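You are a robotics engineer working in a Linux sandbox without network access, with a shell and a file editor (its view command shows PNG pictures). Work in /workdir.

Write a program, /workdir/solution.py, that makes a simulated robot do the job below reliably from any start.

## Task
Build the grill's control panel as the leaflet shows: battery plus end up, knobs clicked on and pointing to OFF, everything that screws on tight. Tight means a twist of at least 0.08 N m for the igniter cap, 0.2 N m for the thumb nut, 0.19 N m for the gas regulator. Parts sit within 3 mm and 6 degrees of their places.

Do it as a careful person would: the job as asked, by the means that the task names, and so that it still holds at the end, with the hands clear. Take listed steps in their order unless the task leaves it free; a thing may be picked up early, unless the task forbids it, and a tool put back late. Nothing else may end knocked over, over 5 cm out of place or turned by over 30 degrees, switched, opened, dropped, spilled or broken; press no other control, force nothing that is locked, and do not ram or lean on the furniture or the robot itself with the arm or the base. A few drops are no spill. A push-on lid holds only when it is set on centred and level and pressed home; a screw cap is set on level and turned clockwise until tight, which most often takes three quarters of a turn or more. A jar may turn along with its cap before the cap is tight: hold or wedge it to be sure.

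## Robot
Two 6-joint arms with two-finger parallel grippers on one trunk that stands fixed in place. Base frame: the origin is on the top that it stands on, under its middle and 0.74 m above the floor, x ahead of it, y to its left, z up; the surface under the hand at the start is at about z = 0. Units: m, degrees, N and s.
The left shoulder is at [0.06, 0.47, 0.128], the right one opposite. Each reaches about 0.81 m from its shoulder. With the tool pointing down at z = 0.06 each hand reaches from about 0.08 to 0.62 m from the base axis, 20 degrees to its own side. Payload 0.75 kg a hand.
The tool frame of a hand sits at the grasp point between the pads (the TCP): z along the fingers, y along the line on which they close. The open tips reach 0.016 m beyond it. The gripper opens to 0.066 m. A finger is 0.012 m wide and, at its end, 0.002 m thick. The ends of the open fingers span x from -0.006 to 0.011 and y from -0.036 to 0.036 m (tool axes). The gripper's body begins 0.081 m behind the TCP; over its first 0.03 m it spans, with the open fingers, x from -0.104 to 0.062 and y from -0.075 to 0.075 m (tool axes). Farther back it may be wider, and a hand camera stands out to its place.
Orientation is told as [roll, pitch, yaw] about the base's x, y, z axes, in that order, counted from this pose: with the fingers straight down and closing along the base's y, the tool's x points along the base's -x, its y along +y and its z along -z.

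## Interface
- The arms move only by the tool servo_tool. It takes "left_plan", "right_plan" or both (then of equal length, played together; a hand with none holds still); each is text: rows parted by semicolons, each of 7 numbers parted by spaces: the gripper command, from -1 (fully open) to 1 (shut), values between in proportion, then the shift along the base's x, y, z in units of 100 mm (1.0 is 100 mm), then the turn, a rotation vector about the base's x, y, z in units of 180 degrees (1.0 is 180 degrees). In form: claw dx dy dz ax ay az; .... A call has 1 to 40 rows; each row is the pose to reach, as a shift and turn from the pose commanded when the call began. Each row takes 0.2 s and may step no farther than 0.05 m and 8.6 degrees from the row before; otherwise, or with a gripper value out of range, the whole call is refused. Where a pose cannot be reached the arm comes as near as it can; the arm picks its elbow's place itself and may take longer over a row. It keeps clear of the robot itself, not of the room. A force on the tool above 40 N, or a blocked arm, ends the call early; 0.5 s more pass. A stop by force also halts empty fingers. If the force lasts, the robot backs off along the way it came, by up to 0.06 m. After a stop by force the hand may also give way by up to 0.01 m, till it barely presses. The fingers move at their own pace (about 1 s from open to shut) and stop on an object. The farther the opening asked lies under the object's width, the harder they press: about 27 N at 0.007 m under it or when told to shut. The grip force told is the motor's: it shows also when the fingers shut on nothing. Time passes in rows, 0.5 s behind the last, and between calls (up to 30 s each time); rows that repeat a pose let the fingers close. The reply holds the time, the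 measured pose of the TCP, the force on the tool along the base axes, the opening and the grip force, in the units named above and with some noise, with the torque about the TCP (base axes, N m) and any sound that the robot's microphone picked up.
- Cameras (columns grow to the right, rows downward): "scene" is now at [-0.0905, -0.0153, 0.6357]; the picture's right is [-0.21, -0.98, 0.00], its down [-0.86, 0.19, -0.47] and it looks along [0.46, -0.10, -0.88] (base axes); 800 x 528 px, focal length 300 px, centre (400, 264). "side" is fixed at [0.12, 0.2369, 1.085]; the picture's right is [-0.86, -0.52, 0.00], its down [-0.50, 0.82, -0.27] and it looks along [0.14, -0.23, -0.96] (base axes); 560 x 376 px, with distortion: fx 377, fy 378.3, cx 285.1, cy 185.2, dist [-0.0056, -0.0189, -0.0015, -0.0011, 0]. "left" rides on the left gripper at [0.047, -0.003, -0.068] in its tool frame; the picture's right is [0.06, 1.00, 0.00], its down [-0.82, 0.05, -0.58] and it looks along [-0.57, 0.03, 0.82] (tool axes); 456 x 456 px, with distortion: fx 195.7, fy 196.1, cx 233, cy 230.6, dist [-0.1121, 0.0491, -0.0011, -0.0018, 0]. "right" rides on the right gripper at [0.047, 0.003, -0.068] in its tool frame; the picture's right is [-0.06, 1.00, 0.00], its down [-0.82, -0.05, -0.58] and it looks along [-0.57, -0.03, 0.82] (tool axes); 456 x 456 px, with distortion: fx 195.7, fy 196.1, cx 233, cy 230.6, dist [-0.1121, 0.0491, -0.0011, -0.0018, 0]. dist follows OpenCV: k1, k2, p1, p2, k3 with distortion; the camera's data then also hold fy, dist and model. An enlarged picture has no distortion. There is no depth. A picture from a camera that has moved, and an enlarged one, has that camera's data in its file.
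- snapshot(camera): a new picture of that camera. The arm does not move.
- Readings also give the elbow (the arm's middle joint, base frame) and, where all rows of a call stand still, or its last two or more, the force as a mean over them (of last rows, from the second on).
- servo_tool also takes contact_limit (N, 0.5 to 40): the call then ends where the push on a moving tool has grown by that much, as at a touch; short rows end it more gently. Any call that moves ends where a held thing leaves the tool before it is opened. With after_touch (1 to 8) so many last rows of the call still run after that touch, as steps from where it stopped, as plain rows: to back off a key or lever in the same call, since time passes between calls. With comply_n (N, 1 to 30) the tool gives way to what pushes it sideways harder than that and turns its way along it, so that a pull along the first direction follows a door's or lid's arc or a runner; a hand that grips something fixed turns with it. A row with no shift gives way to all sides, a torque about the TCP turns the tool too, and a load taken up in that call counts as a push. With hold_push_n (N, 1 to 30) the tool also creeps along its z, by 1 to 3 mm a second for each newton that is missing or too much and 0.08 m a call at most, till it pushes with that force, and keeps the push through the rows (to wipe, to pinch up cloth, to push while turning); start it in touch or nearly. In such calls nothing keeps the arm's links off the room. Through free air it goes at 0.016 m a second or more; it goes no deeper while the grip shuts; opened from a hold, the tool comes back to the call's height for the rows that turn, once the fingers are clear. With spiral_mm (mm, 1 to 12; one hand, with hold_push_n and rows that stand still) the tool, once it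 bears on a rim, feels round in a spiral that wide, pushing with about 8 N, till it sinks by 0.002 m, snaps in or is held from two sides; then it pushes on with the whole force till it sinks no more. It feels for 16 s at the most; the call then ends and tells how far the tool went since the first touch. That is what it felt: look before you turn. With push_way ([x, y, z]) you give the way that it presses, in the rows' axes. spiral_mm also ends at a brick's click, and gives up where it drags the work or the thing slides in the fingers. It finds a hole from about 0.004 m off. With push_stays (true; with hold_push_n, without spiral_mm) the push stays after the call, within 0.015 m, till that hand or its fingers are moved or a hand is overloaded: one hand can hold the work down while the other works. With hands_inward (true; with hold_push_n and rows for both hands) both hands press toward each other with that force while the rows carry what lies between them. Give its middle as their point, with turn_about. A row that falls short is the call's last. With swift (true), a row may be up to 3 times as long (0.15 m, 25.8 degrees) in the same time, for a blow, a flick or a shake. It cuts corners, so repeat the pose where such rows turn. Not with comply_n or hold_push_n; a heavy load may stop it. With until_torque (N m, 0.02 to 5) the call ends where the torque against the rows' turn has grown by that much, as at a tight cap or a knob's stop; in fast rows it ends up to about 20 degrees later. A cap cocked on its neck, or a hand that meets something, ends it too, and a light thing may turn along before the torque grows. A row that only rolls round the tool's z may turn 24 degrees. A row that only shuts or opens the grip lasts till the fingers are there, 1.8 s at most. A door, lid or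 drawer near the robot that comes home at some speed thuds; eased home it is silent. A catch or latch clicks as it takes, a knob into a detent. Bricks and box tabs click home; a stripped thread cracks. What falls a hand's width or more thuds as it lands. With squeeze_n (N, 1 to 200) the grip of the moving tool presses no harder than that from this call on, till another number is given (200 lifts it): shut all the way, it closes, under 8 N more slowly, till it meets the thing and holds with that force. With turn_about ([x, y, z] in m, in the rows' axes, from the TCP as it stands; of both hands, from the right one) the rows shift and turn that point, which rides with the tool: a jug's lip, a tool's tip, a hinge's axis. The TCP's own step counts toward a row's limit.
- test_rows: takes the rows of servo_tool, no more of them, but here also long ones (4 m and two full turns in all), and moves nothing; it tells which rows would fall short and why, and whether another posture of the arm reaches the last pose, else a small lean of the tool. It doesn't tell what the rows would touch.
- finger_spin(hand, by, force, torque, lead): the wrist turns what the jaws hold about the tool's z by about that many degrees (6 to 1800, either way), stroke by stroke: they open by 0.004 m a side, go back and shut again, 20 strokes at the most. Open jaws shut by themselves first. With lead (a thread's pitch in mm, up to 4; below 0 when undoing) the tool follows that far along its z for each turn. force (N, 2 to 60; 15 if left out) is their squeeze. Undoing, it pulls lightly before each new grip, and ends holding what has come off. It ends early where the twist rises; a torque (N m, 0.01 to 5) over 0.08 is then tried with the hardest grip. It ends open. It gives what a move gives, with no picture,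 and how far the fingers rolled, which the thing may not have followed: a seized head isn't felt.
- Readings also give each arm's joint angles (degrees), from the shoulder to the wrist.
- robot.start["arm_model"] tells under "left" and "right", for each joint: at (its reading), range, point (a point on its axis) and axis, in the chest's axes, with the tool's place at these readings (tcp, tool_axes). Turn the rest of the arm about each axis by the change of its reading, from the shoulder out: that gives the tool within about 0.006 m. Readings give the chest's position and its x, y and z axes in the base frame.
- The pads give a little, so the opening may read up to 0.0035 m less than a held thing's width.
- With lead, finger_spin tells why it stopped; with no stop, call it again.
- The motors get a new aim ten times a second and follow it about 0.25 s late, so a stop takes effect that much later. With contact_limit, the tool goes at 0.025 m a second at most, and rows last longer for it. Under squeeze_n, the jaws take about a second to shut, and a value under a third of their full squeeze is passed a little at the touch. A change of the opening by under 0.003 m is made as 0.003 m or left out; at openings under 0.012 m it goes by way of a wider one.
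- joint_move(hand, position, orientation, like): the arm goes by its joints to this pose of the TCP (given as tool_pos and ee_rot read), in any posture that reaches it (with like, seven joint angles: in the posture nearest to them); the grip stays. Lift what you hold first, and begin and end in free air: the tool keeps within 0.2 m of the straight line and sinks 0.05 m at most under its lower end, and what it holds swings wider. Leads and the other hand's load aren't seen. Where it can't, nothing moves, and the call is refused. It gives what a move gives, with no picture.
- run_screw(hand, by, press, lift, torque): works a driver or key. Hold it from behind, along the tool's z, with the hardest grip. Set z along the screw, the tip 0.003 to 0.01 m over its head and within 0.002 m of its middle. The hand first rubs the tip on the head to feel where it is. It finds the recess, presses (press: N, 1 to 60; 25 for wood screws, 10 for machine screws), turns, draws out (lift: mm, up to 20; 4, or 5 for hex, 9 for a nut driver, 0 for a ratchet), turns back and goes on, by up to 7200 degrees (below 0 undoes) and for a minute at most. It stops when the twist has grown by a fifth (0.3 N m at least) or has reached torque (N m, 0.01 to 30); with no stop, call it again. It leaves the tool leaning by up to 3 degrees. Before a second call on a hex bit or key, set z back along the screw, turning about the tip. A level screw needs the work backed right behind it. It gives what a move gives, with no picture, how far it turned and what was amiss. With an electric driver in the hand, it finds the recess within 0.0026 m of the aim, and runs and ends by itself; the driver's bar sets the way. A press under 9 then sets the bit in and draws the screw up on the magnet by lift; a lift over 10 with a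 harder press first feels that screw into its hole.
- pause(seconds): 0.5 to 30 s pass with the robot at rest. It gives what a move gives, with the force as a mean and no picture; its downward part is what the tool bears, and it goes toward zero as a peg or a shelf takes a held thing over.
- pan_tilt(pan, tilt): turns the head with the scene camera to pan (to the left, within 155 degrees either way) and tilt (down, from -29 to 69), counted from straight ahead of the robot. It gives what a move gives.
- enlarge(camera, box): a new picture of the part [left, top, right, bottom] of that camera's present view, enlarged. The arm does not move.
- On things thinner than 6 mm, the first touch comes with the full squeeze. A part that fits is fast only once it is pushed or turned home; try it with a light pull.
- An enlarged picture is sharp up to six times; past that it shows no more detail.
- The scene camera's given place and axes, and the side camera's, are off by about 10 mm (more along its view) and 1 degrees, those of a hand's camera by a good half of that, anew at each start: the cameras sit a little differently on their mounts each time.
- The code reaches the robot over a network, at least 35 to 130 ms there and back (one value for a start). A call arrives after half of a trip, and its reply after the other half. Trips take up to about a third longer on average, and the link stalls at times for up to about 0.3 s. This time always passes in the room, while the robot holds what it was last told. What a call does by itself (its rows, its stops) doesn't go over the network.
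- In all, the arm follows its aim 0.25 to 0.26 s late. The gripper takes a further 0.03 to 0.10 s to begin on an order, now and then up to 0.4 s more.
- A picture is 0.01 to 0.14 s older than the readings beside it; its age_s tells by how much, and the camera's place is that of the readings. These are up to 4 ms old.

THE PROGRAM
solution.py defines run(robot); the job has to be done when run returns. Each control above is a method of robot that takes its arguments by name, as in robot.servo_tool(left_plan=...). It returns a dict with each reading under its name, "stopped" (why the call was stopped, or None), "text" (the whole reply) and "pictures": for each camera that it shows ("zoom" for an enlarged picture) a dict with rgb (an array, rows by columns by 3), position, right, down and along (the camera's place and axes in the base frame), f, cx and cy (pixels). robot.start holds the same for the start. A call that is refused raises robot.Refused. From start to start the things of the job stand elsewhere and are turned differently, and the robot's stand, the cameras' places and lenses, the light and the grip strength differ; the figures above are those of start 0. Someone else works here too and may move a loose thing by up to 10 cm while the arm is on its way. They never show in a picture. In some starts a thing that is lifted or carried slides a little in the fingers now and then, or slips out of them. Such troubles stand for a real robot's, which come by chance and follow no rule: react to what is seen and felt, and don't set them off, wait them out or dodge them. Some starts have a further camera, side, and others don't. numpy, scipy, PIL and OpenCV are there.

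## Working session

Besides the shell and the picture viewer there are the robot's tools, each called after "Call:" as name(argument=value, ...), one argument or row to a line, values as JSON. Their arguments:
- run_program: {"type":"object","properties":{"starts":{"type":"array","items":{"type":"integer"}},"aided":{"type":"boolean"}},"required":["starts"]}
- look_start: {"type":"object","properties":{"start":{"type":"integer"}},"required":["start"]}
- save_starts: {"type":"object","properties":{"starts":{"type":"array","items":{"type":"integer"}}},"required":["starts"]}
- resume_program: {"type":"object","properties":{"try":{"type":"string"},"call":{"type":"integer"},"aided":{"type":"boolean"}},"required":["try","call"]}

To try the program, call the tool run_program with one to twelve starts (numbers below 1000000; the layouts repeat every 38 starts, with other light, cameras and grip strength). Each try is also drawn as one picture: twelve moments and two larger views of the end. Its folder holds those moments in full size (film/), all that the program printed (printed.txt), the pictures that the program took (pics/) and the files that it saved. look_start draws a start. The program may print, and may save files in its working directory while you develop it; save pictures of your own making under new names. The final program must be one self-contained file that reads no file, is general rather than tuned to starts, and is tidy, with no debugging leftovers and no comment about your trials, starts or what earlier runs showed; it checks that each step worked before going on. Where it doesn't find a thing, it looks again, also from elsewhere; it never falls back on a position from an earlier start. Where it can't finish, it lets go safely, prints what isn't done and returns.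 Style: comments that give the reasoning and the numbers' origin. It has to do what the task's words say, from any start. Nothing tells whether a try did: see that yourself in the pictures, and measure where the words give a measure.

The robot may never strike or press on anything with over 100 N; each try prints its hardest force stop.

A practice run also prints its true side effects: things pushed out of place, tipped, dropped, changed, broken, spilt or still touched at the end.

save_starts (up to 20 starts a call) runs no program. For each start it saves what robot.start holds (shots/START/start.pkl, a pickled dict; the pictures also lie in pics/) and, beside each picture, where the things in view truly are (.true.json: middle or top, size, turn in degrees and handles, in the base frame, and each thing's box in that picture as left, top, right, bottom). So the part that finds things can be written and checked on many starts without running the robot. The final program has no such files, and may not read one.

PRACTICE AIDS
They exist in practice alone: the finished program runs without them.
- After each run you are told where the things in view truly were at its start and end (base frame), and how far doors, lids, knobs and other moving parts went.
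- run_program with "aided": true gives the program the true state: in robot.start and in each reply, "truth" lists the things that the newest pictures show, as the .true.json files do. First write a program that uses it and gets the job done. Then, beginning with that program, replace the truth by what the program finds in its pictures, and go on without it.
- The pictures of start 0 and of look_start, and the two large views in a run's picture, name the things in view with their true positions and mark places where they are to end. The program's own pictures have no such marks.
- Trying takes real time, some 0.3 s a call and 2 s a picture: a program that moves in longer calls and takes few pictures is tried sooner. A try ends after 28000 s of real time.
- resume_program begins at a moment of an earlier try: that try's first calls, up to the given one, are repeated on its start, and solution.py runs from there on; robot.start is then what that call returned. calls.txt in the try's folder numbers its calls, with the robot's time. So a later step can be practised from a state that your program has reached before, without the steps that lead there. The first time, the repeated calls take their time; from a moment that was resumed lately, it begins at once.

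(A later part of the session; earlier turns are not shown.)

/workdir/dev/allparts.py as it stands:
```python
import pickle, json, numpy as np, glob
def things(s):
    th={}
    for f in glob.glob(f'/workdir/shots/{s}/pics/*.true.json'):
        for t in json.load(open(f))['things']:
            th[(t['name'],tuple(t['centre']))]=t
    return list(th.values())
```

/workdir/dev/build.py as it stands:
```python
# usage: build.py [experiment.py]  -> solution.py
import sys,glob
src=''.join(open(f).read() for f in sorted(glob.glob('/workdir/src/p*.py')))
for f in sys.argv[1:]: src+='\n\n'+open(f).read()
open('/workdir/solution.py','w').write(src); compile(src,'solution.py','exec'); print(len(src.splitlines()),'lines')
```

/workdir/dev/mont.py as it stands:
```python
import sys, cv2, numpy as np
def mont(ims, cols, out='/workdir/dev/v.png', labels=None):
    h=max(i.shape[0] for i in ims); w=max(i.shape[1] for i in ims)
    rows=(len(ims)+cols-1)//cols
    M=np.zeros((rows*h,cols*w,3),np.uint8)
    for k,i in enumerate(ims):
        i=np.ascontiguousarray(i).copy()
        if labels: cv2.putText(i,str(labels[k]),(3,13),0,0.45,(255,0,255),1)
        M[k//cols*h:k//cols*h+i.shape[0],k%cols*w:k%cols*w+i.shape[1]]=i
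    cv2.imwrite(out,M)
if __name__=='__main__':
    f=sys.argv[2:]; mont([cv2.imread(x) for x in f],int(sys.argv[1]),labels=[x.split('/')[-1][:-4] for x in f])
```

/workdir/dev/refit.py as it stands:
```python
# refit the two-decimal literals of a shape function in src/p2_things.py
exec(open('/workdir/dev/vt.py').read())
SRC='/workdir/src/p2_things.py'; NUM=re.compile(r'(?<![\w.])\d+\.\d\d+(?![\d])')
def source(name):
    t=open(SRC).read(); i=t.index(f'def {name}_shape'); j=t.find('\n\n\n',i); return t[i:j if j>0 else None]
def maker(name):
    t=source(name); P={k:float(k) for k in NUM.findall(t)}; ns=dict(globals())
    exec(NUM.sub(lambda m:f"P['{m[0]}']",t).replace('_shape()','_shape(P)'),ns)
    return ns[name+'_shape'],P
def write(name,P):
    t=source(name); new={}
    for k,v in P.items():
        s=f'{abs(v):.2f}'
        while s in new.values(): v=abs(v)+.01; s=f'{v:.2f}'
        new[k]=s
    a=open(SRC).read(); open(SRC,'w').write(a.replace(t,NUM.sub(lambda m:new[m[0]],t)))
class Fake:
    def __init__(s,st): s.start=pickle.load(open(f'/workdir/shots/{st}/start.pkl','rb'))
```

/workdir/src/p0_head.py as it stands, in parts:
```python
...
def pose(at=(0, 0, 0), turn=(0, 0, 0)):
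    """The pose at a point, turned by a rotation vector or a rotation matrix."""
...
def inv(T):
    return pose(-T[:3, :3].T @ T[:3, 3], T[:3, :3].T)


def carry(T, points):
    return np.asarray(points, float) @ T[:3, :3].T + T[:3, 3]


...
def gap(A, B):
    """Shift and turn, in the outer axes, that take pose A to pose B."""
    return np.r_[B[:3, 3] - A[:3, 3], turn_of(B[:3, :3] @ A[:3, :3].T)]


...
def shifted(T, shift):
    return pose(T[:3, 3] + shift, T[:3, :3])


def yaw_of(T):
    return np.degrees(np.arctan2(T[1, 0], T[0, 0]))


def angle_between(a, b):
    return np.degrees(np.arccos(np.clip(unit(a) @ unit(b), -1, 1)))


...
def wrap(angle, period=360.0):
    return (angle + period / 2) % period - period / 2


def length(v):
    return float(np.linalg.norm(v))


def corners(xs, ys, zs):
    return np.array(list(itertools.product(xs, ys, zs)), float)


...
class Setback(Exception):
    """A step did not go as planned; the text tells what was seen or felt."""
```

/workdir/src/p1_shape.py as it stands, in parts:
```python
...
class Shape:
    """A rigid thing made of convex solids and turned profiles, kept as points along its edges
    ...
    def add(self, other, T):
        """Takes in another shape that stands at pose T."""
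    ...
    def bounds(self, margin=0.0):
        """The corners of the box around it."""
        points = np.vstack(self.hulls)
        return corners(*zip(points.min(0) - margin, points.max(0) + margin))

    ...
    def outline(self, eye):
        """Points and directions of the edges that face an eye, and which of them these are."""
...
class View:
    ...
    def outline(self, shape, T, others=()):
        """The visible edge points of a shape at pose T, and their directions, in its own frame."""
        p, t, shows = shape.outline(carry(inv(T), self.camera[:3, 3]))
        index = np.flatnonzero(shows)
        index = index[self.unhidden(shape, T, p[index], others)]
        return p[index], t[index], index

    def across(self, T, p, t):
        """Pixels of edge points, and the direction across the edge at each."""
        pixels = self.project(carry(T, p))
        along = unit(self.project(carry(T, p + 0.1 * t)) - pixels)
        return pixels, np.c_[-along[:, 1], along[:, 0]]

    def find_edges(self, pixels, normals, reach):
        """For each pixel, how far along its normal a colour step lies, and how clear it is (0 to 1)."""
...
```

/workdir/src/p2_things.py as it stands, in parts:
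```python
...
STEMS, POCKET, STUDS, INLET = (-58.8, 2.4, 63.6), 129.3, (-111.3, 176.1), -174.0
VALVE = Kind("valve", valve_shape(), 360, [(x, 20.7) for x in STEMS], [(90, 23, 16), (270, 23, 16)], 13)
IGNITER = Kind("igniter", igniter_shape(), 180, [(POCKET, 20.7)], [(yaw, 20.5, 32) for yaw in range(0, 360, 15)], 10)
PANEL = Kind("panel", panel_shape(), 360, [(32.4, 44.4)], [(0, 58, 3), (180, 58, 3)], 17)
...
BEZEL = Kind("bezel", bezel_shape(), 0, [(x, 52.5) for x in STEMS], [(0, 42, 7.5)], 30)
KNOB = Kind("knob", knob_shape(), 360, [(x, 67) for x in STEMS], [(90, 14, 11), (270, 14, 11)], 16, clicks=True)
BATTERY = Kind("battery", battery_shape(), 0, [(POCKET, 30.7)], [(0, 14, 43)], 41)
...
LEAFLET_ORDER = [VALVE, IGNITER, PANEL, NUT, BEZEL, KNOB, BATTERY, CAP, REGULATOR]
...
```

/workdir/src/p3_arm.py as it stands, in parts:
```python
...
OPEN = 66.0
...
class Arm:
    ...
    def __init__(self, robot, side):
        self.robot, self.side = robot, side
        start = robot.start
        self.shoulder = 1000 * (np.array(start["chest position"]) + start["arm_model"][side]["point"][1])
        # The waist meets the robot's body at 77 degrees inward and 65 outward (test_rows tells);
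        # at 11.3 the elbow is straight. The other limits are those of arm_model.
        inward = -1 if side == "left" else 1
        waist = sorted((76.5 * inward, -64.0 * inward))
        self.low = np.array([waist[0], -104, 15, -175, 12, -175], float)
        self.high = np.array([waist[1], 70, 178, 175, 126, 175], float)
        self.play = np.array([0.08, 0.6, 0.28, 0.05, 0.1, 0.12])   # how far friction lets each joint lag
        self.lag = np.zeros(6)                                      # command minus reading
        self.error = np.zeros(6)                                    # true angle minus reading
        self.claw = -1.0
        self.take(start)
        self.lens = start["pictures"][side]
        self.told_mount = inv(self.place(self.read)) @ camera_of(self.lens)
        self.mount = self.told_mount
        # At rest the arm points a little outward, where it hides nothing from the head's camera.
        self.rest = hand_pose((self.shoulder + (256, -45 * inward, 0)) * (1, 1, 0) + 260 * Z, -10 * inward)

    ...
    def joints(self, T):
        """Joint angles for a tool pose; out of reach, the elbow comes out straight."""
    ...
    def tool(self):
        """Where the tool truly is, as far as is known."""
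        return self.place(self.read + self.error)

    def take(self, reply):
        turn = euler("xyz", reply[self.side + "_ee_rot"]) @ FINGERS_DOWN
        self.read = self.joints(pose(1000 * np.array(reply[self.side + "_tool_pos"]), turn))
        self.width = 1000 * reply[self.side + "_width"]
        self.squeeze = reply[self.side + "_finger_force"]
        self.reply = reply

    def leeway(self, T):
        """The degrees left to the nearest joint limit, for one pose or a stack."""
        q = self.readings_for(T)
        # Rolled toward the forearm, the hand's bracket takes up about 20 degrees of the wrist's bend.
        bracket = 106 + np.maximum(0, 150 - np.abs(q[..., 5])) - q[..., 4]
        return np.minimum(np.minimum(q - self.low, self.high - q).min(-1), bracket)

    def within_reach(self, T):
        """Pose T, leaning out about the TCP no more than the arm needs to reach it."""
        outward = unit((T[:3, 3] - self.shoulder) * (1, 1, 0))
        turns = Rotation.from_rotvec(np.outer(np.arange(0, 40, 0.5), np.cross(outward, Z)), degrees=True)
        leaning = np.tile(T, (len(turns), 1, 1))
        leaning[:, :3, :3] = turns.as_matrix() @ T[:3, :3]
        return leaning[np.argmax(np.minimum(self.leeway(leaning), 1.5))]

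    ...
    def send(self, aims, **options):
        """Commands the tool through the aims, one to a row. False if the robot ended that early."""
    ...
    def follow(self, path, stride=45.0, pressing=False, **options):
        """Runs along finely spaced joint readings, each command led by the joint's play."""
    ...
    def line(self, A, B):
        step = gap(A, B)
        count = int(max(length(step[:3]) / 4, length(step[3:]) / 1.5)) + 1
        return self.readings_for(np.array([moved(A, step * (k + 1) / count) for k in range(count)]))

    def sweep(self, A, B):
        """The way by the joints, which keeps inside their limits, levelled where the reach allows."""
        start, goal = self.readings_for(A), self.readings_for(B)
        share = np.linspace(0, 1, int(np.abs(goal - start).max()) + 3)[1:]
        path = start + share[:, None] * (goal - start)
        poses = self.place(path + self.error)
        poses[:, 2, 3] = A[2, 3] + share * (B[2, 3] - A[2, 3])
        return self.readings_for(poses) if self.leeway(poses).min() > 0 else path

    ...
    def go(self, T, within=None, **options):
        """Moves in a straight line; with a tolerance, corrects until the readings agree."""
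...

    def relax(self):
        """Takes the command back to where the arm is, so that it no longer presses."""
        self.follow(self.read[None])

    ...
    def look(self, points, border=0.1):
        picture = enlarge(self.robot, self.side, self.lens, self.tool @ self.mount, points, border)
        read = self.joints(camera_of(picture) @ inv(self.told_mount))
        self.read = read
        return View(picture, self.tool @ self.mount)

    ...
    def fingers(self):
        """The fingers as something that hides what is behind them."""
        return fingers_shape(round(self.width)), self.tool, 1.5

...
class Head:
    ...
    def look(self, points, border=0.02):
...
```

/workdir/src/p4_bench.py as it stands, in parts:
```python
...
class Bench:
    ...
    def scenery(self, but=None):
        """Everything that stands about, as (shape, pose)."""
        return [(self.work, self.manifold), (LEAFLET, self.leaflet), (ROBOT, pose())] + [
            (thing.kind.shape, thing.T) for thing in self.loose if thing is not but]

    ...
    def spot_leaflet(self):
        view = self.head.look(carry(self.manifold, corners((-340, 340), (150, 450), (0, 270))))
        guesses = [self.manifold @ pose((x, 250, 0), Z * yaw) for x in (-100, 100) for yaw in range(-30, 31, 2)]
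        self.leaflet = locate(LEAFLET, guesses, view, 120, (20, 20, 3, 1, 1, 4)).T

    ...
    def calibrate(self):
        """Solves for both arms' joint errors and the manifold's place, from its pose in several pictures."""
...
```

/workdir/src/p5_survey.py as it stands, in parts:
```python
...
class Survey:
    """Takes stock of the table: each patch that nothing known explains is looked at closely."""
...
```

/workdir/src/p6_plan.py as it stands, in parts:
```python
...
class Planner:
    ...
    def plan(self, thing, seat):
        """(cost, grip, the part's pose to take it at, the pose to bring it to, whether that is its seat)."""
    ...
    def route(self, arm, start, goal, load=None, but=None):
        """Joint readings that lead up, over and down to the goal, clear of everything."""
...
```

```bash
cd /workdir && python3 - <<'E'
s=open('src/p2_things.py').read()
s=s.replace('''[(x, 20.7) for x in STEMS], [(90, 23, 16), (270, 23, 16)], 13)''','''[(x, 20.7) for x in STEMS],
             [(90, 23.5, 16), (270, 23.5, 16), (0, 21.5, 16), (180, 21.5, 16)], 13)''')
s=s.replace('''[(90, 14, 11), (270, 14, 11)], 16, clicks=True)''','''
            [(90, 14, 11), (270, 14, 11), (0, 33, 11), (180, 33, 11)], 16, clicks=True)''').replace("STEMS], \n","STEMS],\n")
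open('src/p2_things.py','w').write(s)
E
cat > src/p7_job.py <<'E'


# ---------------------------------------------------------------------------------------------
# Handling the parts
# ---------------------------------------------------------------------------------------------

class Job:
    def __init__(self, robot):
        self.robot = robot
        self.bench = Bench(robot)
        self.planner = Planner(self.bench)
        self.survey = Survey(self.bench)
        self.arm = self.grip = self.thing = None        # the hand at work, its grip and its part
        self.hold = None                                # the part's pose in the tool's frame, while held

    def travel(self, arm, goal):
        load = None if self.hold is None else Shape().add(self.thing.kind.shape, self.hold)
        arm.run(self.planner.route(arm, arm.tool, goal, load, but=self.thing))

    def park(self, arm):
        if length(gap(arm.tool, arm.rest)) > 30:
            self.travel(arm, arm.rest)

    # Looking

    def sight(self, reach):
        """Finds the part anew with the hand's camera, within reach of where it was."""
        thing, arm = self.thing, self.arm
        view = arm.look(carry(thing.T, thing.kind.shape.bounds(reach)), border=0.03)
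        others = [arm.fingers()] + [(shape, T, 1) for shape, T in self.bench.scenery(but=thing)]
        found = locate(thing.kind.shape, [thing.T], view, reach, (8, 8, 2, 0.7, 0.7, 6), others)
        if found.support < 0.55:
            raise Setback(f"the {thing.kind.name} is not where it was")
        thing.T = found.T

    def sight_held(self, view=None):
        """Finds how the part sits in the fingers."""
        arm, shape = self.arm, self.thing.kind.shape
        expected = arm.tool @ self.hold
        view = view or arm.look(carry(expected, shape.bounds(6)), border=0.03)
        found = locate(shape, [expected], view, 5, (2, 2, 2, 2, 2, 2), [arm.fingers()])
        if found.support < 0.5:
            raise Setback(f"the {self.thing.kind.name} does not show in the fingers")
        self.hold = inv(arm.tool) @ found.T

    def sight_work(self, seat, expected):
        """The manifold's pose as the hand's camera sees it around a seat, and the picture."""
        arm, reach = self.arm, max(70, self.thing.kind.radius + 20)
        view = arm.look(carry(expected @ seat, corners((-reach, reach), (-45, 45), (-20, 50))), border=0.03)
        held = self.thing.T if self.hold is None else arm.tool @ self.hold
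        others = [arm.fingers(), (self.thing.kind.shape, held, 2)]
        found = locate(self.bench.work, [expected], view, 8, (4, 4, 3, 0.7, 0.7, 0.7), others)
        if found.support < 0.45:
            raise Setback("the manifold is not where it was")
        return found.T, view

    # Taking and setting down

    def pick(self, grip, thing, T):
        self.arm, self.grip, self.thing = grip.arm, grip, thing
        arm, thing.T = grip.arm, T
        for other in self.bench.arms:
            if other is not arm:
                self.park(other)
        arm.grip(grip.opening)
        self.travel(arm, shifted(T @ grip.G, Z * (grip.clear + 8)))
        self.sight(20)
        arm.go(shifted(thing.T @ grip.G, Z * grip.clear), within=2)
        arm.go(shifted(thing.T @ grip.G, Z * 5), stride=15)
        self.sight(6)
        arm.go(thing.T @ grip.G, within=1)
        arm.grip(0)
        self.hold = inv(arm.tool) @ thing.T
        self.hold[1, 3] = 0         # the fingers centre it
        if abs(arm.width - grip.width) > 5:
            raise Setback(f"the fingers closed to {arm.width:.0f} mm on the {thing.kind.name}")
        arm.go(shifted(arm.tool, Z * 10), stride=10)
        self.sight_held()

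    def release(self):
        """Opens the fingers and lifts them off the part."""
        arm, grip = self.arm, self.grip
        arm.relax()
        self.thing.T, self.hold = arm.tool @ self.hold, None
        arm.grip(min(grip.width + 10, OPEN))
        arm.go(arm.within_reach(shifted(arm.tool, Z * grip.clear)), stride=15)

    def set_down(self, T):
        arm = self.arm
        self.travel(arm, shifted(T, Z * 15) @ inv(self.hold))
        self.sight_held()
        arm.go(shifted(T, Z * 5) @ inv(self.hold))
        arm.go(shifted(T, Z * -2.5) @ inv(self.hold), stride=4, pressing=True)
        self.release()
        self.sight(10)

    # Mounting

    def align(self, seat):
        """Brings the part to just above the mouth of its seat; returns the seat's pose."""
        arm, kind, work = self.arm, self.thing.kind, self.bench.manifold

        def tool_at(height):
            return shifted(work @ seat, Z * (kind.mouth + height)) @ inv(self.hold)

        self.travel(arm, tool_at(14))
        for attempt in range(6):
            work, view = self.sight_work(seat, work)
            self.sight_held(view)
            miss = gap(arm.tool @ self.hold, work @ seat)
            lean = angle_between((arm.tool @ self.hold)[:3, 2], work[:3, 2])
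            off = length(miss[:2]) + abs(np.radians(miss[5])) * kind.radius * bool(kind.period)
            if attempt and off < 0.6 + 0.15 * attempt and lean < 1.5:
                break
            # Coming from above, all joints already lean on their friction the way they will go on.
            arm.run(np.vstack([arm.line(arm.tool, tool_at(9)), arm.line(tool_at(9), tool_at(3))]), stride=6)
        return work @ seat

    def lower(self, place):
        """Lowers the part toward its place in stages; returns the height at which it stands then."""
        arm, kind = self.arm, self.thing.kind
        for height in [*np.arange(kind.mouth - 5, 0, -12), -3]:
            arm.go(shifted(place, Z * height) @ inv(self.hold), stride=4, pressing=True)
            reached = ((arm.tool @ self.hold) - place)[2, 3]
            if reached > height + 2.5:
                break
        return reached

    def mount(self, T):
        arm, thing, kind = self.arm, self.thing, self.thing.kind
        seat = inv(self.bench.manifold) @ T
        place = self.align(seat)
        self.lower(place)
        if kind.torque:
            arm.take(self.robot.finger_spin(hand=arm.side, by=720, force=15, torque=1.3 * kind.torque, lead=2))
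            arm.lag[:] = 0
        elif kind.clicks:
            arm.send([arm.place(arm.read + arm.lag)] * 8, hold_push_n=20, push_way=[0, 0, -1])
            arm.lag[:] = 0
        self.release()
        work, view = self.sight_work(seat, place @ inv(seat))
        found = locate(kind.shape, [work @ seat, thing.T], view, 6, (3, 3, 3, 2, 2, 4),
                       [arm.fingers(), (self.bench.work, work, 0.5)])
        self.bench.loose.remove(thing)
        thing.T = inv(work) @ found.T
        self.bench.mounted.append(thing)
        self.bench.work = Shape().add(self.bench.work, pose()).add(kind.shape, thing.T)

    def fill(self, kind, seat):
        while True:
            things = [thing for thing in self.bench.loose if thing.kind is kind]
            if not things:
                raise Setback(f"no {kind.name} is to be seen")
            thing, (cost, grip, start, end, final) = min(((thing, self.planner.plan(thing, seat)) for thing in things),
                                                         key=lambda each: each[1][0])
            if not np.isfinite(cost):
                raise Setback(f"no hand can take the {kind.name}")
            self.pick(grip, thing, start)
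            if final:
                return self.mount(end)
            self.set_down(end)

    def run(self):
        self.bench.calibrate()
        self.bench.spot_leaflet()
        self.survey.run()
        for kind in LEAFLET_ORDER:
            for seat in kind.seats:
                self.fill(kind, seat)
        for arm in self.bench.arms:
            self.park(arm)
E
cat > dev/h.py <<'E'
# dev harness: logs to log.txt, keeps fitted views in views/, prints a short summary
import os,sys,time,pickle,traceback,json
np.set_printoptions(precision=1,suppress=True,linewidth=200)
_log=open('log.txt','w'); os.makedirs('views',exist_ok=True); _S=dict(n=0,calls=0,truth={},job=None,last=None)
_NAME={'gas valve':'valve','knob bezel':'bezel','burner knob':'knob','thumb nut':'thumb nut','spark igniter':'igniter','igniter battery':'battery','front panel':'panel','igniter cap':'igniter cap','gas regulator':'regulator','gas manifold':'manifold'}
def L(*a): print(f"[{_S['calls']}]",*[round(x,2) if isinstance(x,float) else x for x in a],file=_log,flush=True)
class _Rob:
    def __init__(s,r): s.r=r; s.start=r.start; s.Refused=r.Refused
    def __getattr__(s,n):
        f=getattr(s.r,n)
        def call(**k):
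            _S['calls']+=1; r=f(**k); _S['last']=r
            if r.get('truth'): _S['truth']=r['truth']
            std=('time_s','left_','right_','chest','head','text','pictures','stopped','truth')
            ex={a:b for a,b in r.items() if not a.startswith(std)}
            if r.get('stopped') or (ex and n not in('enlarge','snapshot')) or n=='finger_spin': L('  !',n,{a:b for a,b in k.items() if 'plan' not in a},r.get('stopped'),ex)
            return r
        return call
def _true(name,near):
    c=[t for t in _S['truth'] if _NAME.get(t['name'])==name]
    if not c: return None
    return min(c,key=lambda t:length(np.array(t['centre'][:2])*1000-near[:2]))
def _rel():
    j=_S['job']; th=j.thing
    if th is None: return ''
    T=th.T if j.hold is None else j.arm.tool@j.hold
    if th in j.bench.mounted: T=j.bench.manifold@T
    t=_true(th.kind.name,T[:3,3]); m=_true('manifold',T[:3,3])
    if not t: return ''
    M=pose((m['centre'][0]*1000,m['centre'][1]*1000,0),Z*m['yaw']) if m else j.bench.manifold
    return f"TRUE {carry(inv(M),np.array(t['centre'])*1000)} foot {t['foot_top_z'][0]*1000:.0f} yaw {wrap(t['yaw']-yaw_of(M)):.0f} tilt {t['tilt']}"
_locate=locate
def locate(shape,guesses,view,*a,**k):
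    f=_locate(shape,guesses,view,*a,**k); who=sys._getframe(1).f_code.co_name
    if who not in('identify',):
        _S['n']+=1; g=gap(guesses[0],f.T); L(f'   v{_S["n"]} {who} sup',f.support,f.count,'moved',g)
        others=a[2] if len(a)>2 else k.get('others',())
        p,t,_=view.outline(shape,f.T,others); px,n=view.across(f.T,p,t) if len(p) else (np.zeros((0,2)),)*2
        ok=np.zeros(0,bool)
        if len(p): off,cl=view.find_edges(px,n,2); ok=(abs(off)<1.6)&(cl>.25)
        j=_S['job']; hand=j.arm and j.arm.tool
        cv2.imwrite(f'views/{_S["n"]}.jpg',view.rgb[...,::-1],[cv2.IMWRITE_JPEG_QUALITY,93])
        pickle.dump(dict(who=who,px=px.astype(np.float32),ok=ok,T=f.T,guess=guesses[0],camera=view.camera,f=view.f,cx=view.centre[0]+.5,cy=view.centre[1]+.5,kind=j.thing and j.thing.kind.name,tool=hand,width=j.arm and j.arm.width,sup=f.support),open(f'views/{_S["n"]}.pkl','wb'))
    return f
def _wrap(cls,name,before=None,after=None):
    f=getattr(cls,name)
    def g(s,*a,**k):
        if before: L(*before(s,*a,**k))
        r=f(s,*a,**k)
        if after: L(*after(s,r,*a,**k))
        return r
    setattr(cls,name,g)
def _force(j): return np.array(j.arm.reply[j.arm.side+'_ft_force'])
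_wrap(Job,'pick',lambda s,g,t,T:('PICK',t.kind.name,g.arm.side,'tilt',g.tilt,'w',g.width,T[:2,3],'q',g.arm.joints(T@g.G)),lambda s,r,g,t,T:(' picked w',s.arm.width,'F',s.arm.squeeze,'hold-nominal',gap(inv(g.G),s.hold)))
_wrap(Job,'set_down',lambda s,T:('SETDOWN',T[:2,3]),lambda s,r,T:(' set',gap(T,s.thing.T)))
_wrap(Job,'align',lambda s,seat:(' ALIGN',seat[:3,3],'q',s.arm.joints(s.bench.manifold@seat@inv(s.hold))),lambda s,r,seat:(' aligned',gap(r,s.arm.tool@s.hold),'hold-nominal',gap(inv(s.grip.G),s.hold),_rel()))
_wrap(Job,'lower',None,lambda s,r,p,*a:(' lowered',r,gap(p,s.arm.tool@s.hold),'F',_force(s)))
_wrap(Job,'mount',None,lambda s,r,T:(' MOUNTED',s.thing.kind.name,gap(inv(s.bench.manifold)@T,s.thing.T),_rel()))
_wrap(Survey,'run',None,lambda s,r:('SURVEY',[(t.kind.name,*t.T[:2,3].round().astype(int).tolist()) for t in s.bench.loose]))
_init=Setback.__init__
def _sb(s,m): _init(s,m); L('SETBACK',m); print('!',_S['calls'],m)
Setback.__init__=_sb
def _go(robot):
    j=_S['job']=Job(_Rob(robot)); t0=time.process_time()
    try: j.run()
    except Exception: L(traceback.format_exc()); print(traceback.format_exc().splitlines()[-1])
    print('mounted',len(j.bench.mounted),'cpu',round(time.process_time()-t0))
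def run(robot): _go(robot)
E
cat > dev/sv.py <<'E'
# sv.py RUN cols n1 n2 ... : overlay pictures of logged fits
import sys,pickle,glob,cv2,numpy as np
sys.path.insert(0,'/workdir/dev')
from mont import mont
run=glob.glob(f'/workdir/runs/{sys.argv[1]}*')[0]; ims=[]; lab=[]
for n in sys.argv[3:]:
    raw=n.endswith('r'); n=n.rstrip('r')
    im=cv2.imread(f'{run}/views/{n}.jpg'); d=pickle.load(open(f'{run}/views/{n}.pkl','rb'))
    if not raw:
        for a,ok in zip(d['px'],d['ok']): cv2.circle(im,(int(a[0]*16),int(a[1]*16)),9,(0,255,0) if ok else (255,0,255),-1,cv2.LINE_AA,4)
    ims.append(im); lab.append(f"{n} {d['who']} {d['sup']:.2f}")
mont(ims,int(sys.argv[2]),labels=lab)
E
python3 dev/build.py dev/h.py
```

```text
1480 lines
```

Call:
run_program(
  starts=[0],
  aided=true,
)

```text
start 0: the program ran to its end; ended at 122 s after 104 calls; force stops 0; side effects: cp valve2 is still touched; picture: runs/015_start0/film.png
truly, at the start (base frame, m): gas manifold middle [0.334, -0.022, 0.036], turned -88.0 degrees; gas valve middle [0.107, 0.174, 0.031], turned -41.0 degrees; knob bezel middle [0.062, 0.322, 0.007], turned -112.0 degrees; gas valve middle [0.218, 0.005, 0.031], turned 135.0 degrees; knob bezel middle [0.258, -0.274, 0.007], turned 110.0 degrees; gas valve middle [0.296, 0.287, 0.031], turned -85.0 degrees; knob bezel middle [0.128, -0.364, 0.007], turned 174.0 degrees; spark igniter middle [0.379, 0.234, 0.026], turned 108.0 degrees; igniter battery middle [0.239, -0.059, 0.025], turned 58.0 degrees; front panel middle [0.515, 0.11, 0.007], turned 82.0 degrees; burner knob middle [0.451, -0.195, 0.013], turned -26.0 degrees; burner knob middle [0.473, -0.383, 0.013], turned -172.0 degrees; burner knob middle [0.311, -0.393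, 0.013], turned 17.0 degrees; thumb nut middle [0.385, -0.269, 0.008], turned 143.0 degrees; thumb nut middle [0.381, -0.533, 0.008], turned 136.0 degrees; igniter cap middle [0.108, 0.005, 0.015], turned -161.0 degrees
truly, at the end (base frame, m): gas manifold middle [0.334, -0.022, 0.036], turned -88.0 degrees; gas valve middle [0.107, 0.174, 0.031], turned -41.0 degrees; knob bezel middle [0.062, 0.322, 0.007], turned -112.0 degrees; gas valve middle [0.324, -0.021, 0.149], turned -55.0 degrees; knob bezel middle [0.258, -0.274, 0.007], turned 110.0 degrees; gas valve middle [0.339, 0.036, 0.051], turned -89.0 degrees; knob bezel middle [0.128, -0.363, 0.007], turned 174.0 degrees; spark igniter middle [0.379, 0.234, 0.026], turned 108.0 degrees; igniter battery middle [0.239, -0.059, 0.025], turned 58.0 degrees; front panel middle [0.515, 0.11, 0.007], turned 82.0 degrees; burner knob middle [0.451, -0.195, 0.013], turned -26.0 degrees; burner knob middle [0.473, -0.383, 0.013], turned -172.0 degrees; burner knob middle [0.311, -0.393, 0.013], turned 17.0 degrees; thumb nut middle [0.385, -0.269, 0.008], turned 143.0 degrees; thumb nut middle [0.381, -0.533, 0.008], turned 136.0 degrees; igniter cap middle [0.108, 0.005, 0.015], turned -161.0 degrees
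! 104 the left arm fell short: out of reach
<run_path>.Setback: the left arm fell short: out of reach
mounted 1 cpu 23
```

```bash
cd /workdir && cut -c1-420 runs/015_start0/log.txt | grep -v 'calibrate\|find_camera' | grep '^\['
```

```text
[1]   ! servo_tool {} None {"left joints allow a turn about the tool's z of": [170.0, -170.0]}
[2]   ! servo_tool {} None {"left joints allow a turn about the tool's z of": [170.0, -170.0]}
[4]   ! servo_tool {} None {"left joints allow a turn about the tool's z of": [170.0, -170.0]}
[6]   ! servo_tool {} None {"left joints allow a turn about the tool's z of": [170.0, -170.0]}
[8]   ! servo_tool {} None {"right joints allow a turn about the tool's z of": [170.0, -170.0]}
[9]   ! servo_tool {} None {"right joints allow a turn about the tool's z of": [170.0, -170.0]}
[11]   ! servo_tool {} None {"right joints allow a turn about the tool's z of": [170.0, -170.0]}
[13]   ! servo_tool {} None {"right joints allow a turn about the tool's z of": [170.0, -170.0]}
[15]    v11 spot_manifold sup 0.86 2600 moved [-19.1  93.   11.3  -0.5   1.1 -88.6]
[16]    v12 spot_manifold sup 0.88 2598 moved [-0.2 -0.1  0.4  0.   0.1  2. ]
[17]   ! servo_tool {} None {"left joints allow a turn about the tool's z of": [230.0, -110.0]}
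[19]   ! servo_tool {} None {"left joints allow a turn about the tool's z of": [310.0, -30.0]}
[21]   ! servo_tool {} None {"left joints allow a turn about the tool's z of": [160.0, -190.0]}
[23]   ! servo_tool {} None {"left joints allow a turn about the tool's z of": [240.0, -100.0]}
[25]   ! servo_tool {} None {"left joints allow a turn about the tool's z of": [170.0, -170.0]}
[26]   ! servo_tool {} None {"right joints allow a turn about the tool's z of": [120.0, -220.0]}
[28]   ! servo_tool {} None {"right joints allow a turn about the tool's z of": [190.0, -150.0]}
[30]   ! servo_tool {} None {"right joints allow a turn about the tool's z of": [40.0, -300.0]}
[32]   ! servo_tool {} None {"right joints allow a turn about the tool's z of": [110.0, -240.0]}
[34]   ! servo_tool {} None {"right joints allow a turn about the tool's z of": [170.0, -170.0]}
[37]    v21 spot_leaflet sup 0.93 872 moved [  18.5 -109.8    3.3   -0.3    0.3   26.3]
[72] SURVEY [('panel', 511, 110), ('bezel', 126, -360), ('knob', 308, -390), ('bezel', 255, -271), ('stand', 344, -327), ('knob', 469, -379), ('thumb nut', 378, -529), ('thumb nut', 382, -266), ('valve', 220, 11), ('igniter cap', 106, 6), ('battery', 237, -58), ('knob', 447, -192), ('bezel', 62, 320), ('valve', 101, 169), ('valve', 287, 285), ('regulator', 322, 394), ('igniter', 376, 233)]
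[72] PICK valve left tilt 0 w 23.5 [286.6 284.5] q [-39.    1.2 129.2   0.2  49.4 -43.5]
[73]   ! servo_tool {} None {"left joints allow a turn about the tool's z of": [170.0, -170.0]}
[74]   ! servo_tool {} None {"left joints allow a turn about the tool's z of": [210.0, -130.0]}
[75]    v22 sight sup 0.94 381 moved [ 0.4  1.7 -0.1  0.1  0.3  1.2]
[76]   ! servo_tool {} None {"left joints allow a turn about the tool's z of": [210.0, -130.0]}
[77]   ! servo_tool {} None {"left joints allow a turn about the tool's z of": [210.0, -130.0]}
[78]    v23 sight sup 0.9 378 moved [ 0.5  0.1 -0.2 -0.1 -0.1 -0.5]
[79]   ! servo_tool {} None {"left joints allow a turn about the tool's z of": [210.0, -130.0]}
[80]   ! servo_tool {} None {"left joints allow a turn about the tool's z of": [210.0, -130.0]}
[81]   ! servo_tool {} None {"left joints allow a turn about the tool's z of": [210.0, -130.0]}
[82]    v24 sight_held sup 0.9 303 moved [-0.1 -0.   0.7 -0.2 -0.1  1. ]
[82]  picked w 23.2 F 27.0 hold-nominal [ 0.7 -0.1 -1.3  0.2 -0.  -0.5]
[82]  ALIGN [-58.8   0.   20.7] q [-58.   36.2  69.9   0.1  74.1 -59.1]
[83]   ! servo_tool {} None {"left joints allow a turn about the tool's z of": [230.0, -110.0]}
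[84]    v25 sight_work sup 0.74 1168 moved [ 1.   0.3 -0.4 -0.1  0.1  0. ]
[84]    v26 sight_held sup 0.88 304 moved [ 0.1 -0.2 -0.2 -0.3 -0.1  0.1]
[85]   ! servo_tool {} None {"left joints allow a turn about the tool's z of": [230.0, -110.0]}
[86]    v27 sight_work sup 0.72 1145 moved [ 0.3 -0.1 -0.1 -0.1  0.   0. ]
[86]    v28 sight_held sup 0.88 303 moved [-0.1  0.4 -0.2  0.4  0.2  0. ]
[87]   ! servo_tool {} None {"left joints allow a turn about the tool's z of": [230.0, -110.0]}
[88]    v29 sight_work sup 0.74 1142 moved [-0.2 -0.2 -0.1  0.  -0.  -0. ]
[88]    v30 sight_held sup 0.84 303 moved [ 0.2 -0.   0.1 -0.  -0.2 -0.3]
[88]  aligned [ 0.8 -0.3 15.1  0.2 -0.1 -0.1] hold-nominal [ 0.5  0.  -1.   0.2 -0.1 -0.3] TRUE [-56.8   8.   67. ] foot 36 yaw -1 tilt 0
[89]   ! servo_tool {} None {"left joints allow a turn about the tool's z of": [230.0, -110.0]}
[89]  lowered 11.78 [-0.1 -0.1 11.8  0.1 -0.1 -0. ] F [ 1.3 -2.2  0.9]
[90]   ! servo_tool {} None {"left joints allow a turn about the tool's z of": [230.0, -110.0]}
[91]   ! servo_tool {} None {"left joints allow a turn about the tool's z of": [230.0, -110.0]}
[92]   ! servo_tool {} None {"left joints allow a turn about the tool's z of": [230.0, -110.0]}
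[93]    v31 sight_work sup 0.79 1091 moved [-0.3 -0.3  0.9  0.   0.1 -0.1]
[93]    v32 mount sup 0.88 349 moved [-1.1  0.6 -0.   0.6  0.2  0.5]
[93]  MOUNTED valve [-0.6 -1.1 -0.  -0.2  0.6  0.5] TRUE [-57.8   7.   51. ] foot 20 yaw -1 tilt 0
[93] PICK valve left tilt 5 w 23.5 [220.   10.6] q [ -68.4   30.6   83.8   -5.3   63.6 -111.5]
[94]   ! servo_tool {} None {"left joints allow a turn about the tool's z of": [230.0, -110.0]}
[95]   ! servo_tool {} None {"left joints allow a turn about the tool's z of": [280.0, -60.0]}
[96]    v33 sight sup 0.87 402 moved [-1.   0.1 -1.   0.3  0.5  0.2]
[97]   ! servo_tool {} None {"left joints allow a turn about the tool's z of": [280.0, -60.0]}
[98]   ! servo_tool {} None {"left joints allow a turn about the tool's z of": [280.0, -60.0]}
[99]    v34 sight sup 0.81 403 moved [ 0.6  0.3 -0.5 -0.  -0.3 -0.7]
[100]   ! servo_tool {} None {"left joints allow a turn about the tool's z of": [280.0, -60.0]}
[101]   ! servo_tool {} None {"left joints allow a turn about the tool's z of": [280.0, -60.0]}
[102]   ! servo_tool {} None {"left joints allow a turn about the tool's z of": [280.0, -60.0]}
[103]    v35 sight_held sup 0.75 330 moved [-0.   0.3  0.4  0.5 -0.3  0.3]
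[103]  picked w 23.2 F 27.2 hold-nominal [ 0.1  0.3 -0.3 -0.  -0.4 -0.6]
[103]  ALIGN [ 2.4  0.  20.7] q [-63.5  46.1  51.8   5.   79.9 114.8]
[104]   ! servo_tool {} None {'left hand out of reach, approached as far as the arm can': 'row 28 (row 28: the arm is stretched; short by 0.003 m and 4.0 degrees)', "left joints allow a turn about the tool's z of": [90.0, -260.0]}
[104] SETBACK the left arm fell short: out of reach
[104] Traceback (most recent call last):
```

```bash
cd /workdir && python3 - <<'E'
s=open('src/p3_arm.py').read()
s=s.replace("[waist[0], -104, 15, -175, 12, -175]","[waist[0], -104, 26, -175, 12, -172]").replace("[waist[1], 70, 178, 175, 126, 175]","[waist[1], 70, 178, 175, 126, 172]")
s=s.replace("# at 11.3 the elbow is straight. The other","# at 26 the elbow is 5 mm from full stretch. The other")
s=s.replace("np.minimum(self.leeway(leaning), 1.5)","np.minimum(self.leeway(leaning), min(6, self.leeway(leaning).max() - 1.5))")
s=s.replace('''        return leaning[np.argmax(np.minimum(self.leeway(leaning), min(6, self.leeway(leaning).max() - 1.5)))]
''','''        leeway = self.leeway(leaning)
        return leaning[np.argmax(leeway >= min(6, leeway.max() - 1))]
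''')
s=s.replace("if self.leeway(poses).min() > 0 else path","if self.leeway(poses).min() > self.leeway(np.array([A, B])).min().clip(max=6) - 1 else path")
s=s.replace('''    def relax(self):''','''    def push(self, force, **options):
        """Presses straight down with a force; the robot takes the push back when the call ends."""
        self.send([self.place(self.read + self.lag)] * 5, hold_push_n=force, push_way=[0, 0, -1], **options)
        self.lag = np.zeros(6)

    def relax(self):''')
open('src/p3_arm.py','w').write(s)
s=open('src/p7_job.py').read()
s=s.replace('''        arm.run(self.planner.route(arm, arm.tool, goal, load, but=self.thing))
''','''        # A way that ends a few millimetres short of its course is simply taken up again from there.
        if not arm.follow(self.planner.route(arm, arm.tool, goal, load, but=self.thing)):
            if arm.reply["stopped"]:
                raise Setback(f"the {arm.side} arm stopped: {arm.reply['stopped']}")
            arm.run(self.planner.route(arm, arm.tool, goal, load, but=self.thing))
''')
i=s.index('    def lower('); j=s.index('    def mount(')
s=s[:i]+'''    def height_over(self, place):
        return (self.arm.tool @ self.hold - place)[2, 3]

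    def lower(self, place):
        """Lowers the part toward its place; returns the height at which it stands then."""
        arm, height = self.arm, self.thing.kind.mouth
        # The arm gives about 1 mm to each newton, so an aim 9 mm below the part presses gently.
        while height > -4 and self.height_over(place) < height + 5:
            height = max(height - 9, -4)
            lead = self.height_over(place) - height
            arm.go(shifted(place, Z * height) @ inv(self.hold), stride=4, pressing=True)
        return self.height_over(place)

'''+s[j:]
s=s.replace('''        self.lower(place)
        if kind.torque:''','''        if self.lower(place) > 2.5 and not kind.torque and not kind.clicks:
            arm.relax()
            arm.push(10, spiral_mm=3)
        if kind.torque:''')
s=s.replace('''            arm.send([arm.place(arm.read + arm.lag)] * 8, hold_push_n=20, push_way=[0, 0, -1])
            arm.lag[:] = 0
''','''            arm.relax()
            arm.push(20, spiral_mm=2)
''').replace("            lead = self.height_over(place) - height\n","")
open('src/p7_job.py','w').write(s)
s=open('dev/h.py').read()
s=s.replace("if not a.startswith(std)}","if not a.startswith(std) and 'joints allow' not in a}").replace("if who not in('identify',):","if who not in('identify','calibrate','find_camera'):")
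s=s.replace("_wrap(Job,'mount'","_wrap(Arm,'push',None,lambda s,r,f,**k:(' pushed z',s.tool[2,3],'F',_force(_S['job'])))\n_wrap(Job,'mount'")
open('dev/h.py','w').write(s)
E
python3 dev/build.py dev/h.py
cat > dev/lg.sh <<'E'
#!/bin/bash
# lg.sh RUNPREFIX [from] [to] : the log without the single fits
awk -v a=${2:-0} -v b=${3:-99999} '{n=substr($1,2)+0} /^\[/{on=(n>=a&&n<=b)} on' /workdir/runs/$1*/log.txt | grep -v "${V:- v[0-9]* }" | grep -v SURVEY | sed 's/  */ /g' | cut -c1-${W:-330}
E
chmod +x dev/lg.sh
```

```text
1495 lines
```

Call:
run_program(
  starts=[0],
  aided=true,
)

```text
start 0: the program ran to its end; ended at 323 s after 241 calls; force stops 0; side effects: cp panel is still touched; picture: runs/016_start0/film.png
truly, at the start (base frame, m): gas manifold middle [0.334, -0.022, 0.036], turned -88.0 degrees; gas valve middle [0.107, 0.174, 0.031], turned -41.0 degrees; knob bezel middle [0.062, 0.322, 0.007], turned -112.0 degrees; gas valve middle [0.218, 0.005, 0.031], turned 135.0 degrees; knob bezel middle [0.258, -0.274, 0.007], turned 110.0 degrees; gas valve middle [0.296, 0.287, 0.031], turned -85.0 degrees; knob bezel middle [0.128, -0.364, 0.007], turned 174.0 degrees; spark igniter middle [0.379, 0.234, 0.026], turned 108.0 degrees; igniter battery middle [0.239, -0.059, 0.025], turned 58.0 degrees; front panel middle [0.515, 0.11, 0.007], turned 82.0 degrees; burner knob middle [0.451, -0.195, 0.013], turned -26.0 degrees; burner knob middle [0.473, -0.383, 0.013], turned -172.0 degrees; burner knob middle [0.311, -0.393, 0.013], turned 17.0 degrees; thumb nut middle [0.385, -0.269, 0.008], turned 143.0 degrees; thumb nut middle [0.381, -0.533, 0.008], turned 136.0 degrees; igniter cap middle [0.108, 0.005, 0.015], turned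 -161.0 degrees
truly, at the end (base frame, m): gas manifold middle [0.334, -0.022, 0.036], turned -88.0 degrees; gas valve middle [0.344, -0.089, 0.051], turned -90.0 degrees; knob bezel middle [0.062, 0.322, 0.007], turned -112.0 degrees; gas valve middle [0.342, -0.026, 0.051], turned -88.0 degrees; knob bezel middle [0.258, -0.274, 0.007], turned 110.0 degrees; gas valve middle [0.34, 0.035, 0.051], turned -89.0 degrees; knob bezel middle [0.128, -0.363, 0.007], turned 174.0 degrees; spark igniter middle [0.273, -0.134, 0.016], turned 105.0 degrees; igniter battery middle [0.239, -0.059, 0.025], turned 58.0 degrees; front panel middle [0.334, -0.056, 0.06], turned -88.0 degrees; burner knob middle [0.451, -0.195, 0.013], turned -26.0 degrees; burner knob middle [0.473, -0.383, 0.013], turned -172.0 degrees; burner knob middle [0.311, -0.393, 0.013], turned 17.0 degrees; thumb nut middle [0.385, -0.269, 0.008], turned 143.0 degrees; thumb nut middle [0.381, -0.533, 0.008], turned 136.0 degrees; igniter cap middle [0.108, 0.005, 0.015], turned -161.0 degrees
! 241 the left arm fell short: out of reach
<run_path>.Setback: the left arm fell short: out of reach
mounted 4 cpu 30
```

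```bash
cd /workdir && dev/lg.sh 016
```

```text
[71] PICK valve left tilt 0 w 23.5 [286.3 284.4] q [-39.1 1.2 129.3 0.2 49.4 -43.8]
[81] picked w 23.2 F 27.0 hold-nominal [ 0.3 0. -0.2 -0.1 0.1 -0.3]
[81] ALIGN [-58.8 0. 20.7] q [-58. 35.9 70.3 0. 73.7 -59.3]
[87] aligned [ 0. 0.6 13.8 0.2 0.2 -0.5] hold-nominal [ 0.2 0.1 -0. -0.1 -0.1 -0.1] TRUE [-57.8 8. 66. ] foot 35 yaw -1 tilt 0
[89] lowered -1.07 [ 0.4 -0. -1.1 0. -0.4 -0.1] F [ 1.4 -0.6 5.4]
[93] MOUNTED valve [ 0.2 -0.2 -0. 0. 0.4 0.5] TRUE [-56.8 8. 51. ] foot 20 yaw -1 tilt 0
[93] PICK valve left tilt 5 w 23.5 [219.9 10.4] q [ -68.4 30.7 83.8 -5.3 63.6 -111.4]
[103] picked w 23.2 F 26.9 hold-nominal [ 1.1 0.2 -1.9 0. -0.5 -0.4]
[103] ALIGN [ 2.4 -0. 20.7] q [-63.6 46. 52.3 5. 79.4 114.3]
[104] ! servo_tool {} None {'left hand out of reach, approached as far as the arm can': 'row 30 (row 30: the arm is stretched; short by 0.003 m and 4.0 degrees)'}
[114] aligned [ 0.6 0.8 14.9 0.1 -0. 0.1] hold-nominal [ 1.5 -0.1 -1.2 0.5 0.3 -0.1] TRUE [ 3.3 8.9 67. ] foot 36 yaw 0 tilt 1
[116] lowered 0.12 [ 1.6 0.3 0.1 -0.4 -0.2 0.2] F [ 0.4 -1.9 2.2]
[120] MOUNTED valve [-0.5 -0.1 2.3 -0.4 -0. 0.3] TRUE [ 4.3 7.9 51. ] foot 20 yaw 0 tilt 0
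[120] PICK valve left tilt 15 w 23.5 [100.4 168.6] q [ -72.9 -1.6 134.6 -20. 41. -105.7]
[130] picked w 23.2 F 26.7 hold-nominal [ 0.3 0.3 0.8 -0.9 -0.1 0.6]
[130] SETDOWN [480. 420.]
[138] set [-0. -0.5 -0.2 -0.8 -0.2 0.3]
[138] PICK valve left tilt 15 w 21.5 [480. 419.5] q [ 1.4 21.5 100.9 -18.5 59. -79.1]
[148] picked w 21.4 F 26.9 hold-nominal [ 0.7 0.9 -1.3 -0.9 0.2 1.5]
[148] ALIGN [63.6 0. 20.7] q [ -61.8 50.2 45.4 -6.1 70.8 -153.7]
[158] aligned [-0. 0.8 15.8 0.2 0.3 -0.1] hold-nominal [ 1.9 -0.5 -3.3 0.7 0.4 -1.3] TRUE [66.3 6.7 66. ] foot 35 yaw -2 tilt 0
[160] lowered 0.91 [ 1.1 -1.5 0.9 -0.2 -0. -0.1] F [ 6.6 -10.1 4.3]
[164] MOUNTED valve [-0.6 0.9 5.8 -0.6 1.7 1.3] TRUE [67.3 7.7 51. ] foot 20 yaw -2 tilt 0
[164] PICK igniter left tilt 0 w 20.5 [375.9 232.7] q [-36.5 15.5 105.3 -0. 59.2 -85.1]
[175] picked w 20.0 F 27.3 hold-nominal [-0.5 0.1 1.1 -0. 0.7 0.4]
[175] SETDOWN [240. 20.]
[183] set [0.6 0.1 0.7 0.6 0.3 0.7]
[183] PICK igniter right tilt 5 w 20.5 [240.6 20.1] q [ 67.6 35.1 72.6 4.8 68.9 125.3]
[195] picked w 19.6 F 26.7 hold-nominal [ 0.4 -0.3 -0.7 0.3 0.2 0.1]
[195] ALIGN [129.3 0. 20.7] q [ 46.8 15.6 100.8 4.6 61. 118. ]
[208] aligned [-1.6 4.9 17.3 0.8 -0.4 0.6] hold-nominal [15.7 -6.3 -8.9 6.6 13.1 4. ] TRUE [137.2 4.2 57. ] foot 27 yaw -177 tilt 15
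[208] lowered 17.31 [-1.6 4.9 17.3 0.8 -0.4 0.6] F [-2.3 1. 16.3]
[210] ! servo_tool {'hold_push_n': 10, 'push_way': [0, 0, -1], 'spiral_mm': 3} None {'the right tool went since the first touch': [-0.0011, 0.0005, -0.0014]}
[210] pushed z 77.58 F [2.8 5.9 8.4]
[214] MOUNTED igniter [ -4.4 -11. -1.3 -1.2 -2.2 -3.3] TRUE [125.6 -13.4 48. ] foot 19 yaw 161 tilt 62
[214] PICK panel left tilt 5 w 58 [510.8 109.9] q [-40.4 55.5 40.2 4.2 84.8 58.4]
[232] picked w 58.0 F 26.1 hold-nominal [ 0.5 1.1 -2.7 -2.6 -0.4 -0.4]
[232] ALIGN [32.4 -0. 44.4] q [ -62.5 49.7 43.5 0. 80.7 -153.9]
[241] ! servo_tool {} None {'left hand out of reach, approached as far as the arm can': 'row 1 (row 1: the arm is stretched; short by 0.005 m and 0.0 degrees)'}
[241] SETBACK the left arm fell short: out of reach
[241] Traceback (most recent call last):
 File "solution.py", line 1492, in _go
 try: j.run()
 ~~~~~^^
 File "solution.py", line 1422, in run
 self.fill(kind, seat)
 ~~~~~~~~~^^^^^^^^^^^^
 File "solution.py", line 1413, in fill
 return self.mount(end)
 ~~~~~~~~~~^^^^^
 File "solution.py", line 1475, in g
 r=f(s,*a,**k)
 File "solution.py", line 1383, in mount
 place = self.align(seat)
 File "solution.py", line 1475, in g
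 r=f(s,*a,**k)
 File "solution.py", line 1365, in align
 arm.run(np.vstack([arm.line(arm.tool, tool_at(9)), arm.line(tool_at(9), tool_at(3))]), stride=6)
 ~~~~~~~^^^^^^^^^^^^^^^^^^^^^^^^^^^^^^^^^^^^^^^^^^^^^^^^^^^^^^^^^^^^^^^^^^^^^^^^^^^^^^^^^^^^^^^^^
 File "solution.py", line 792, in run
 raise Setback(f"the {self.side} arm fell short: {self.reply['stopped'] or 'out of reach'}")
<run_path>.Setback: the left arm fell short: out of reach
```

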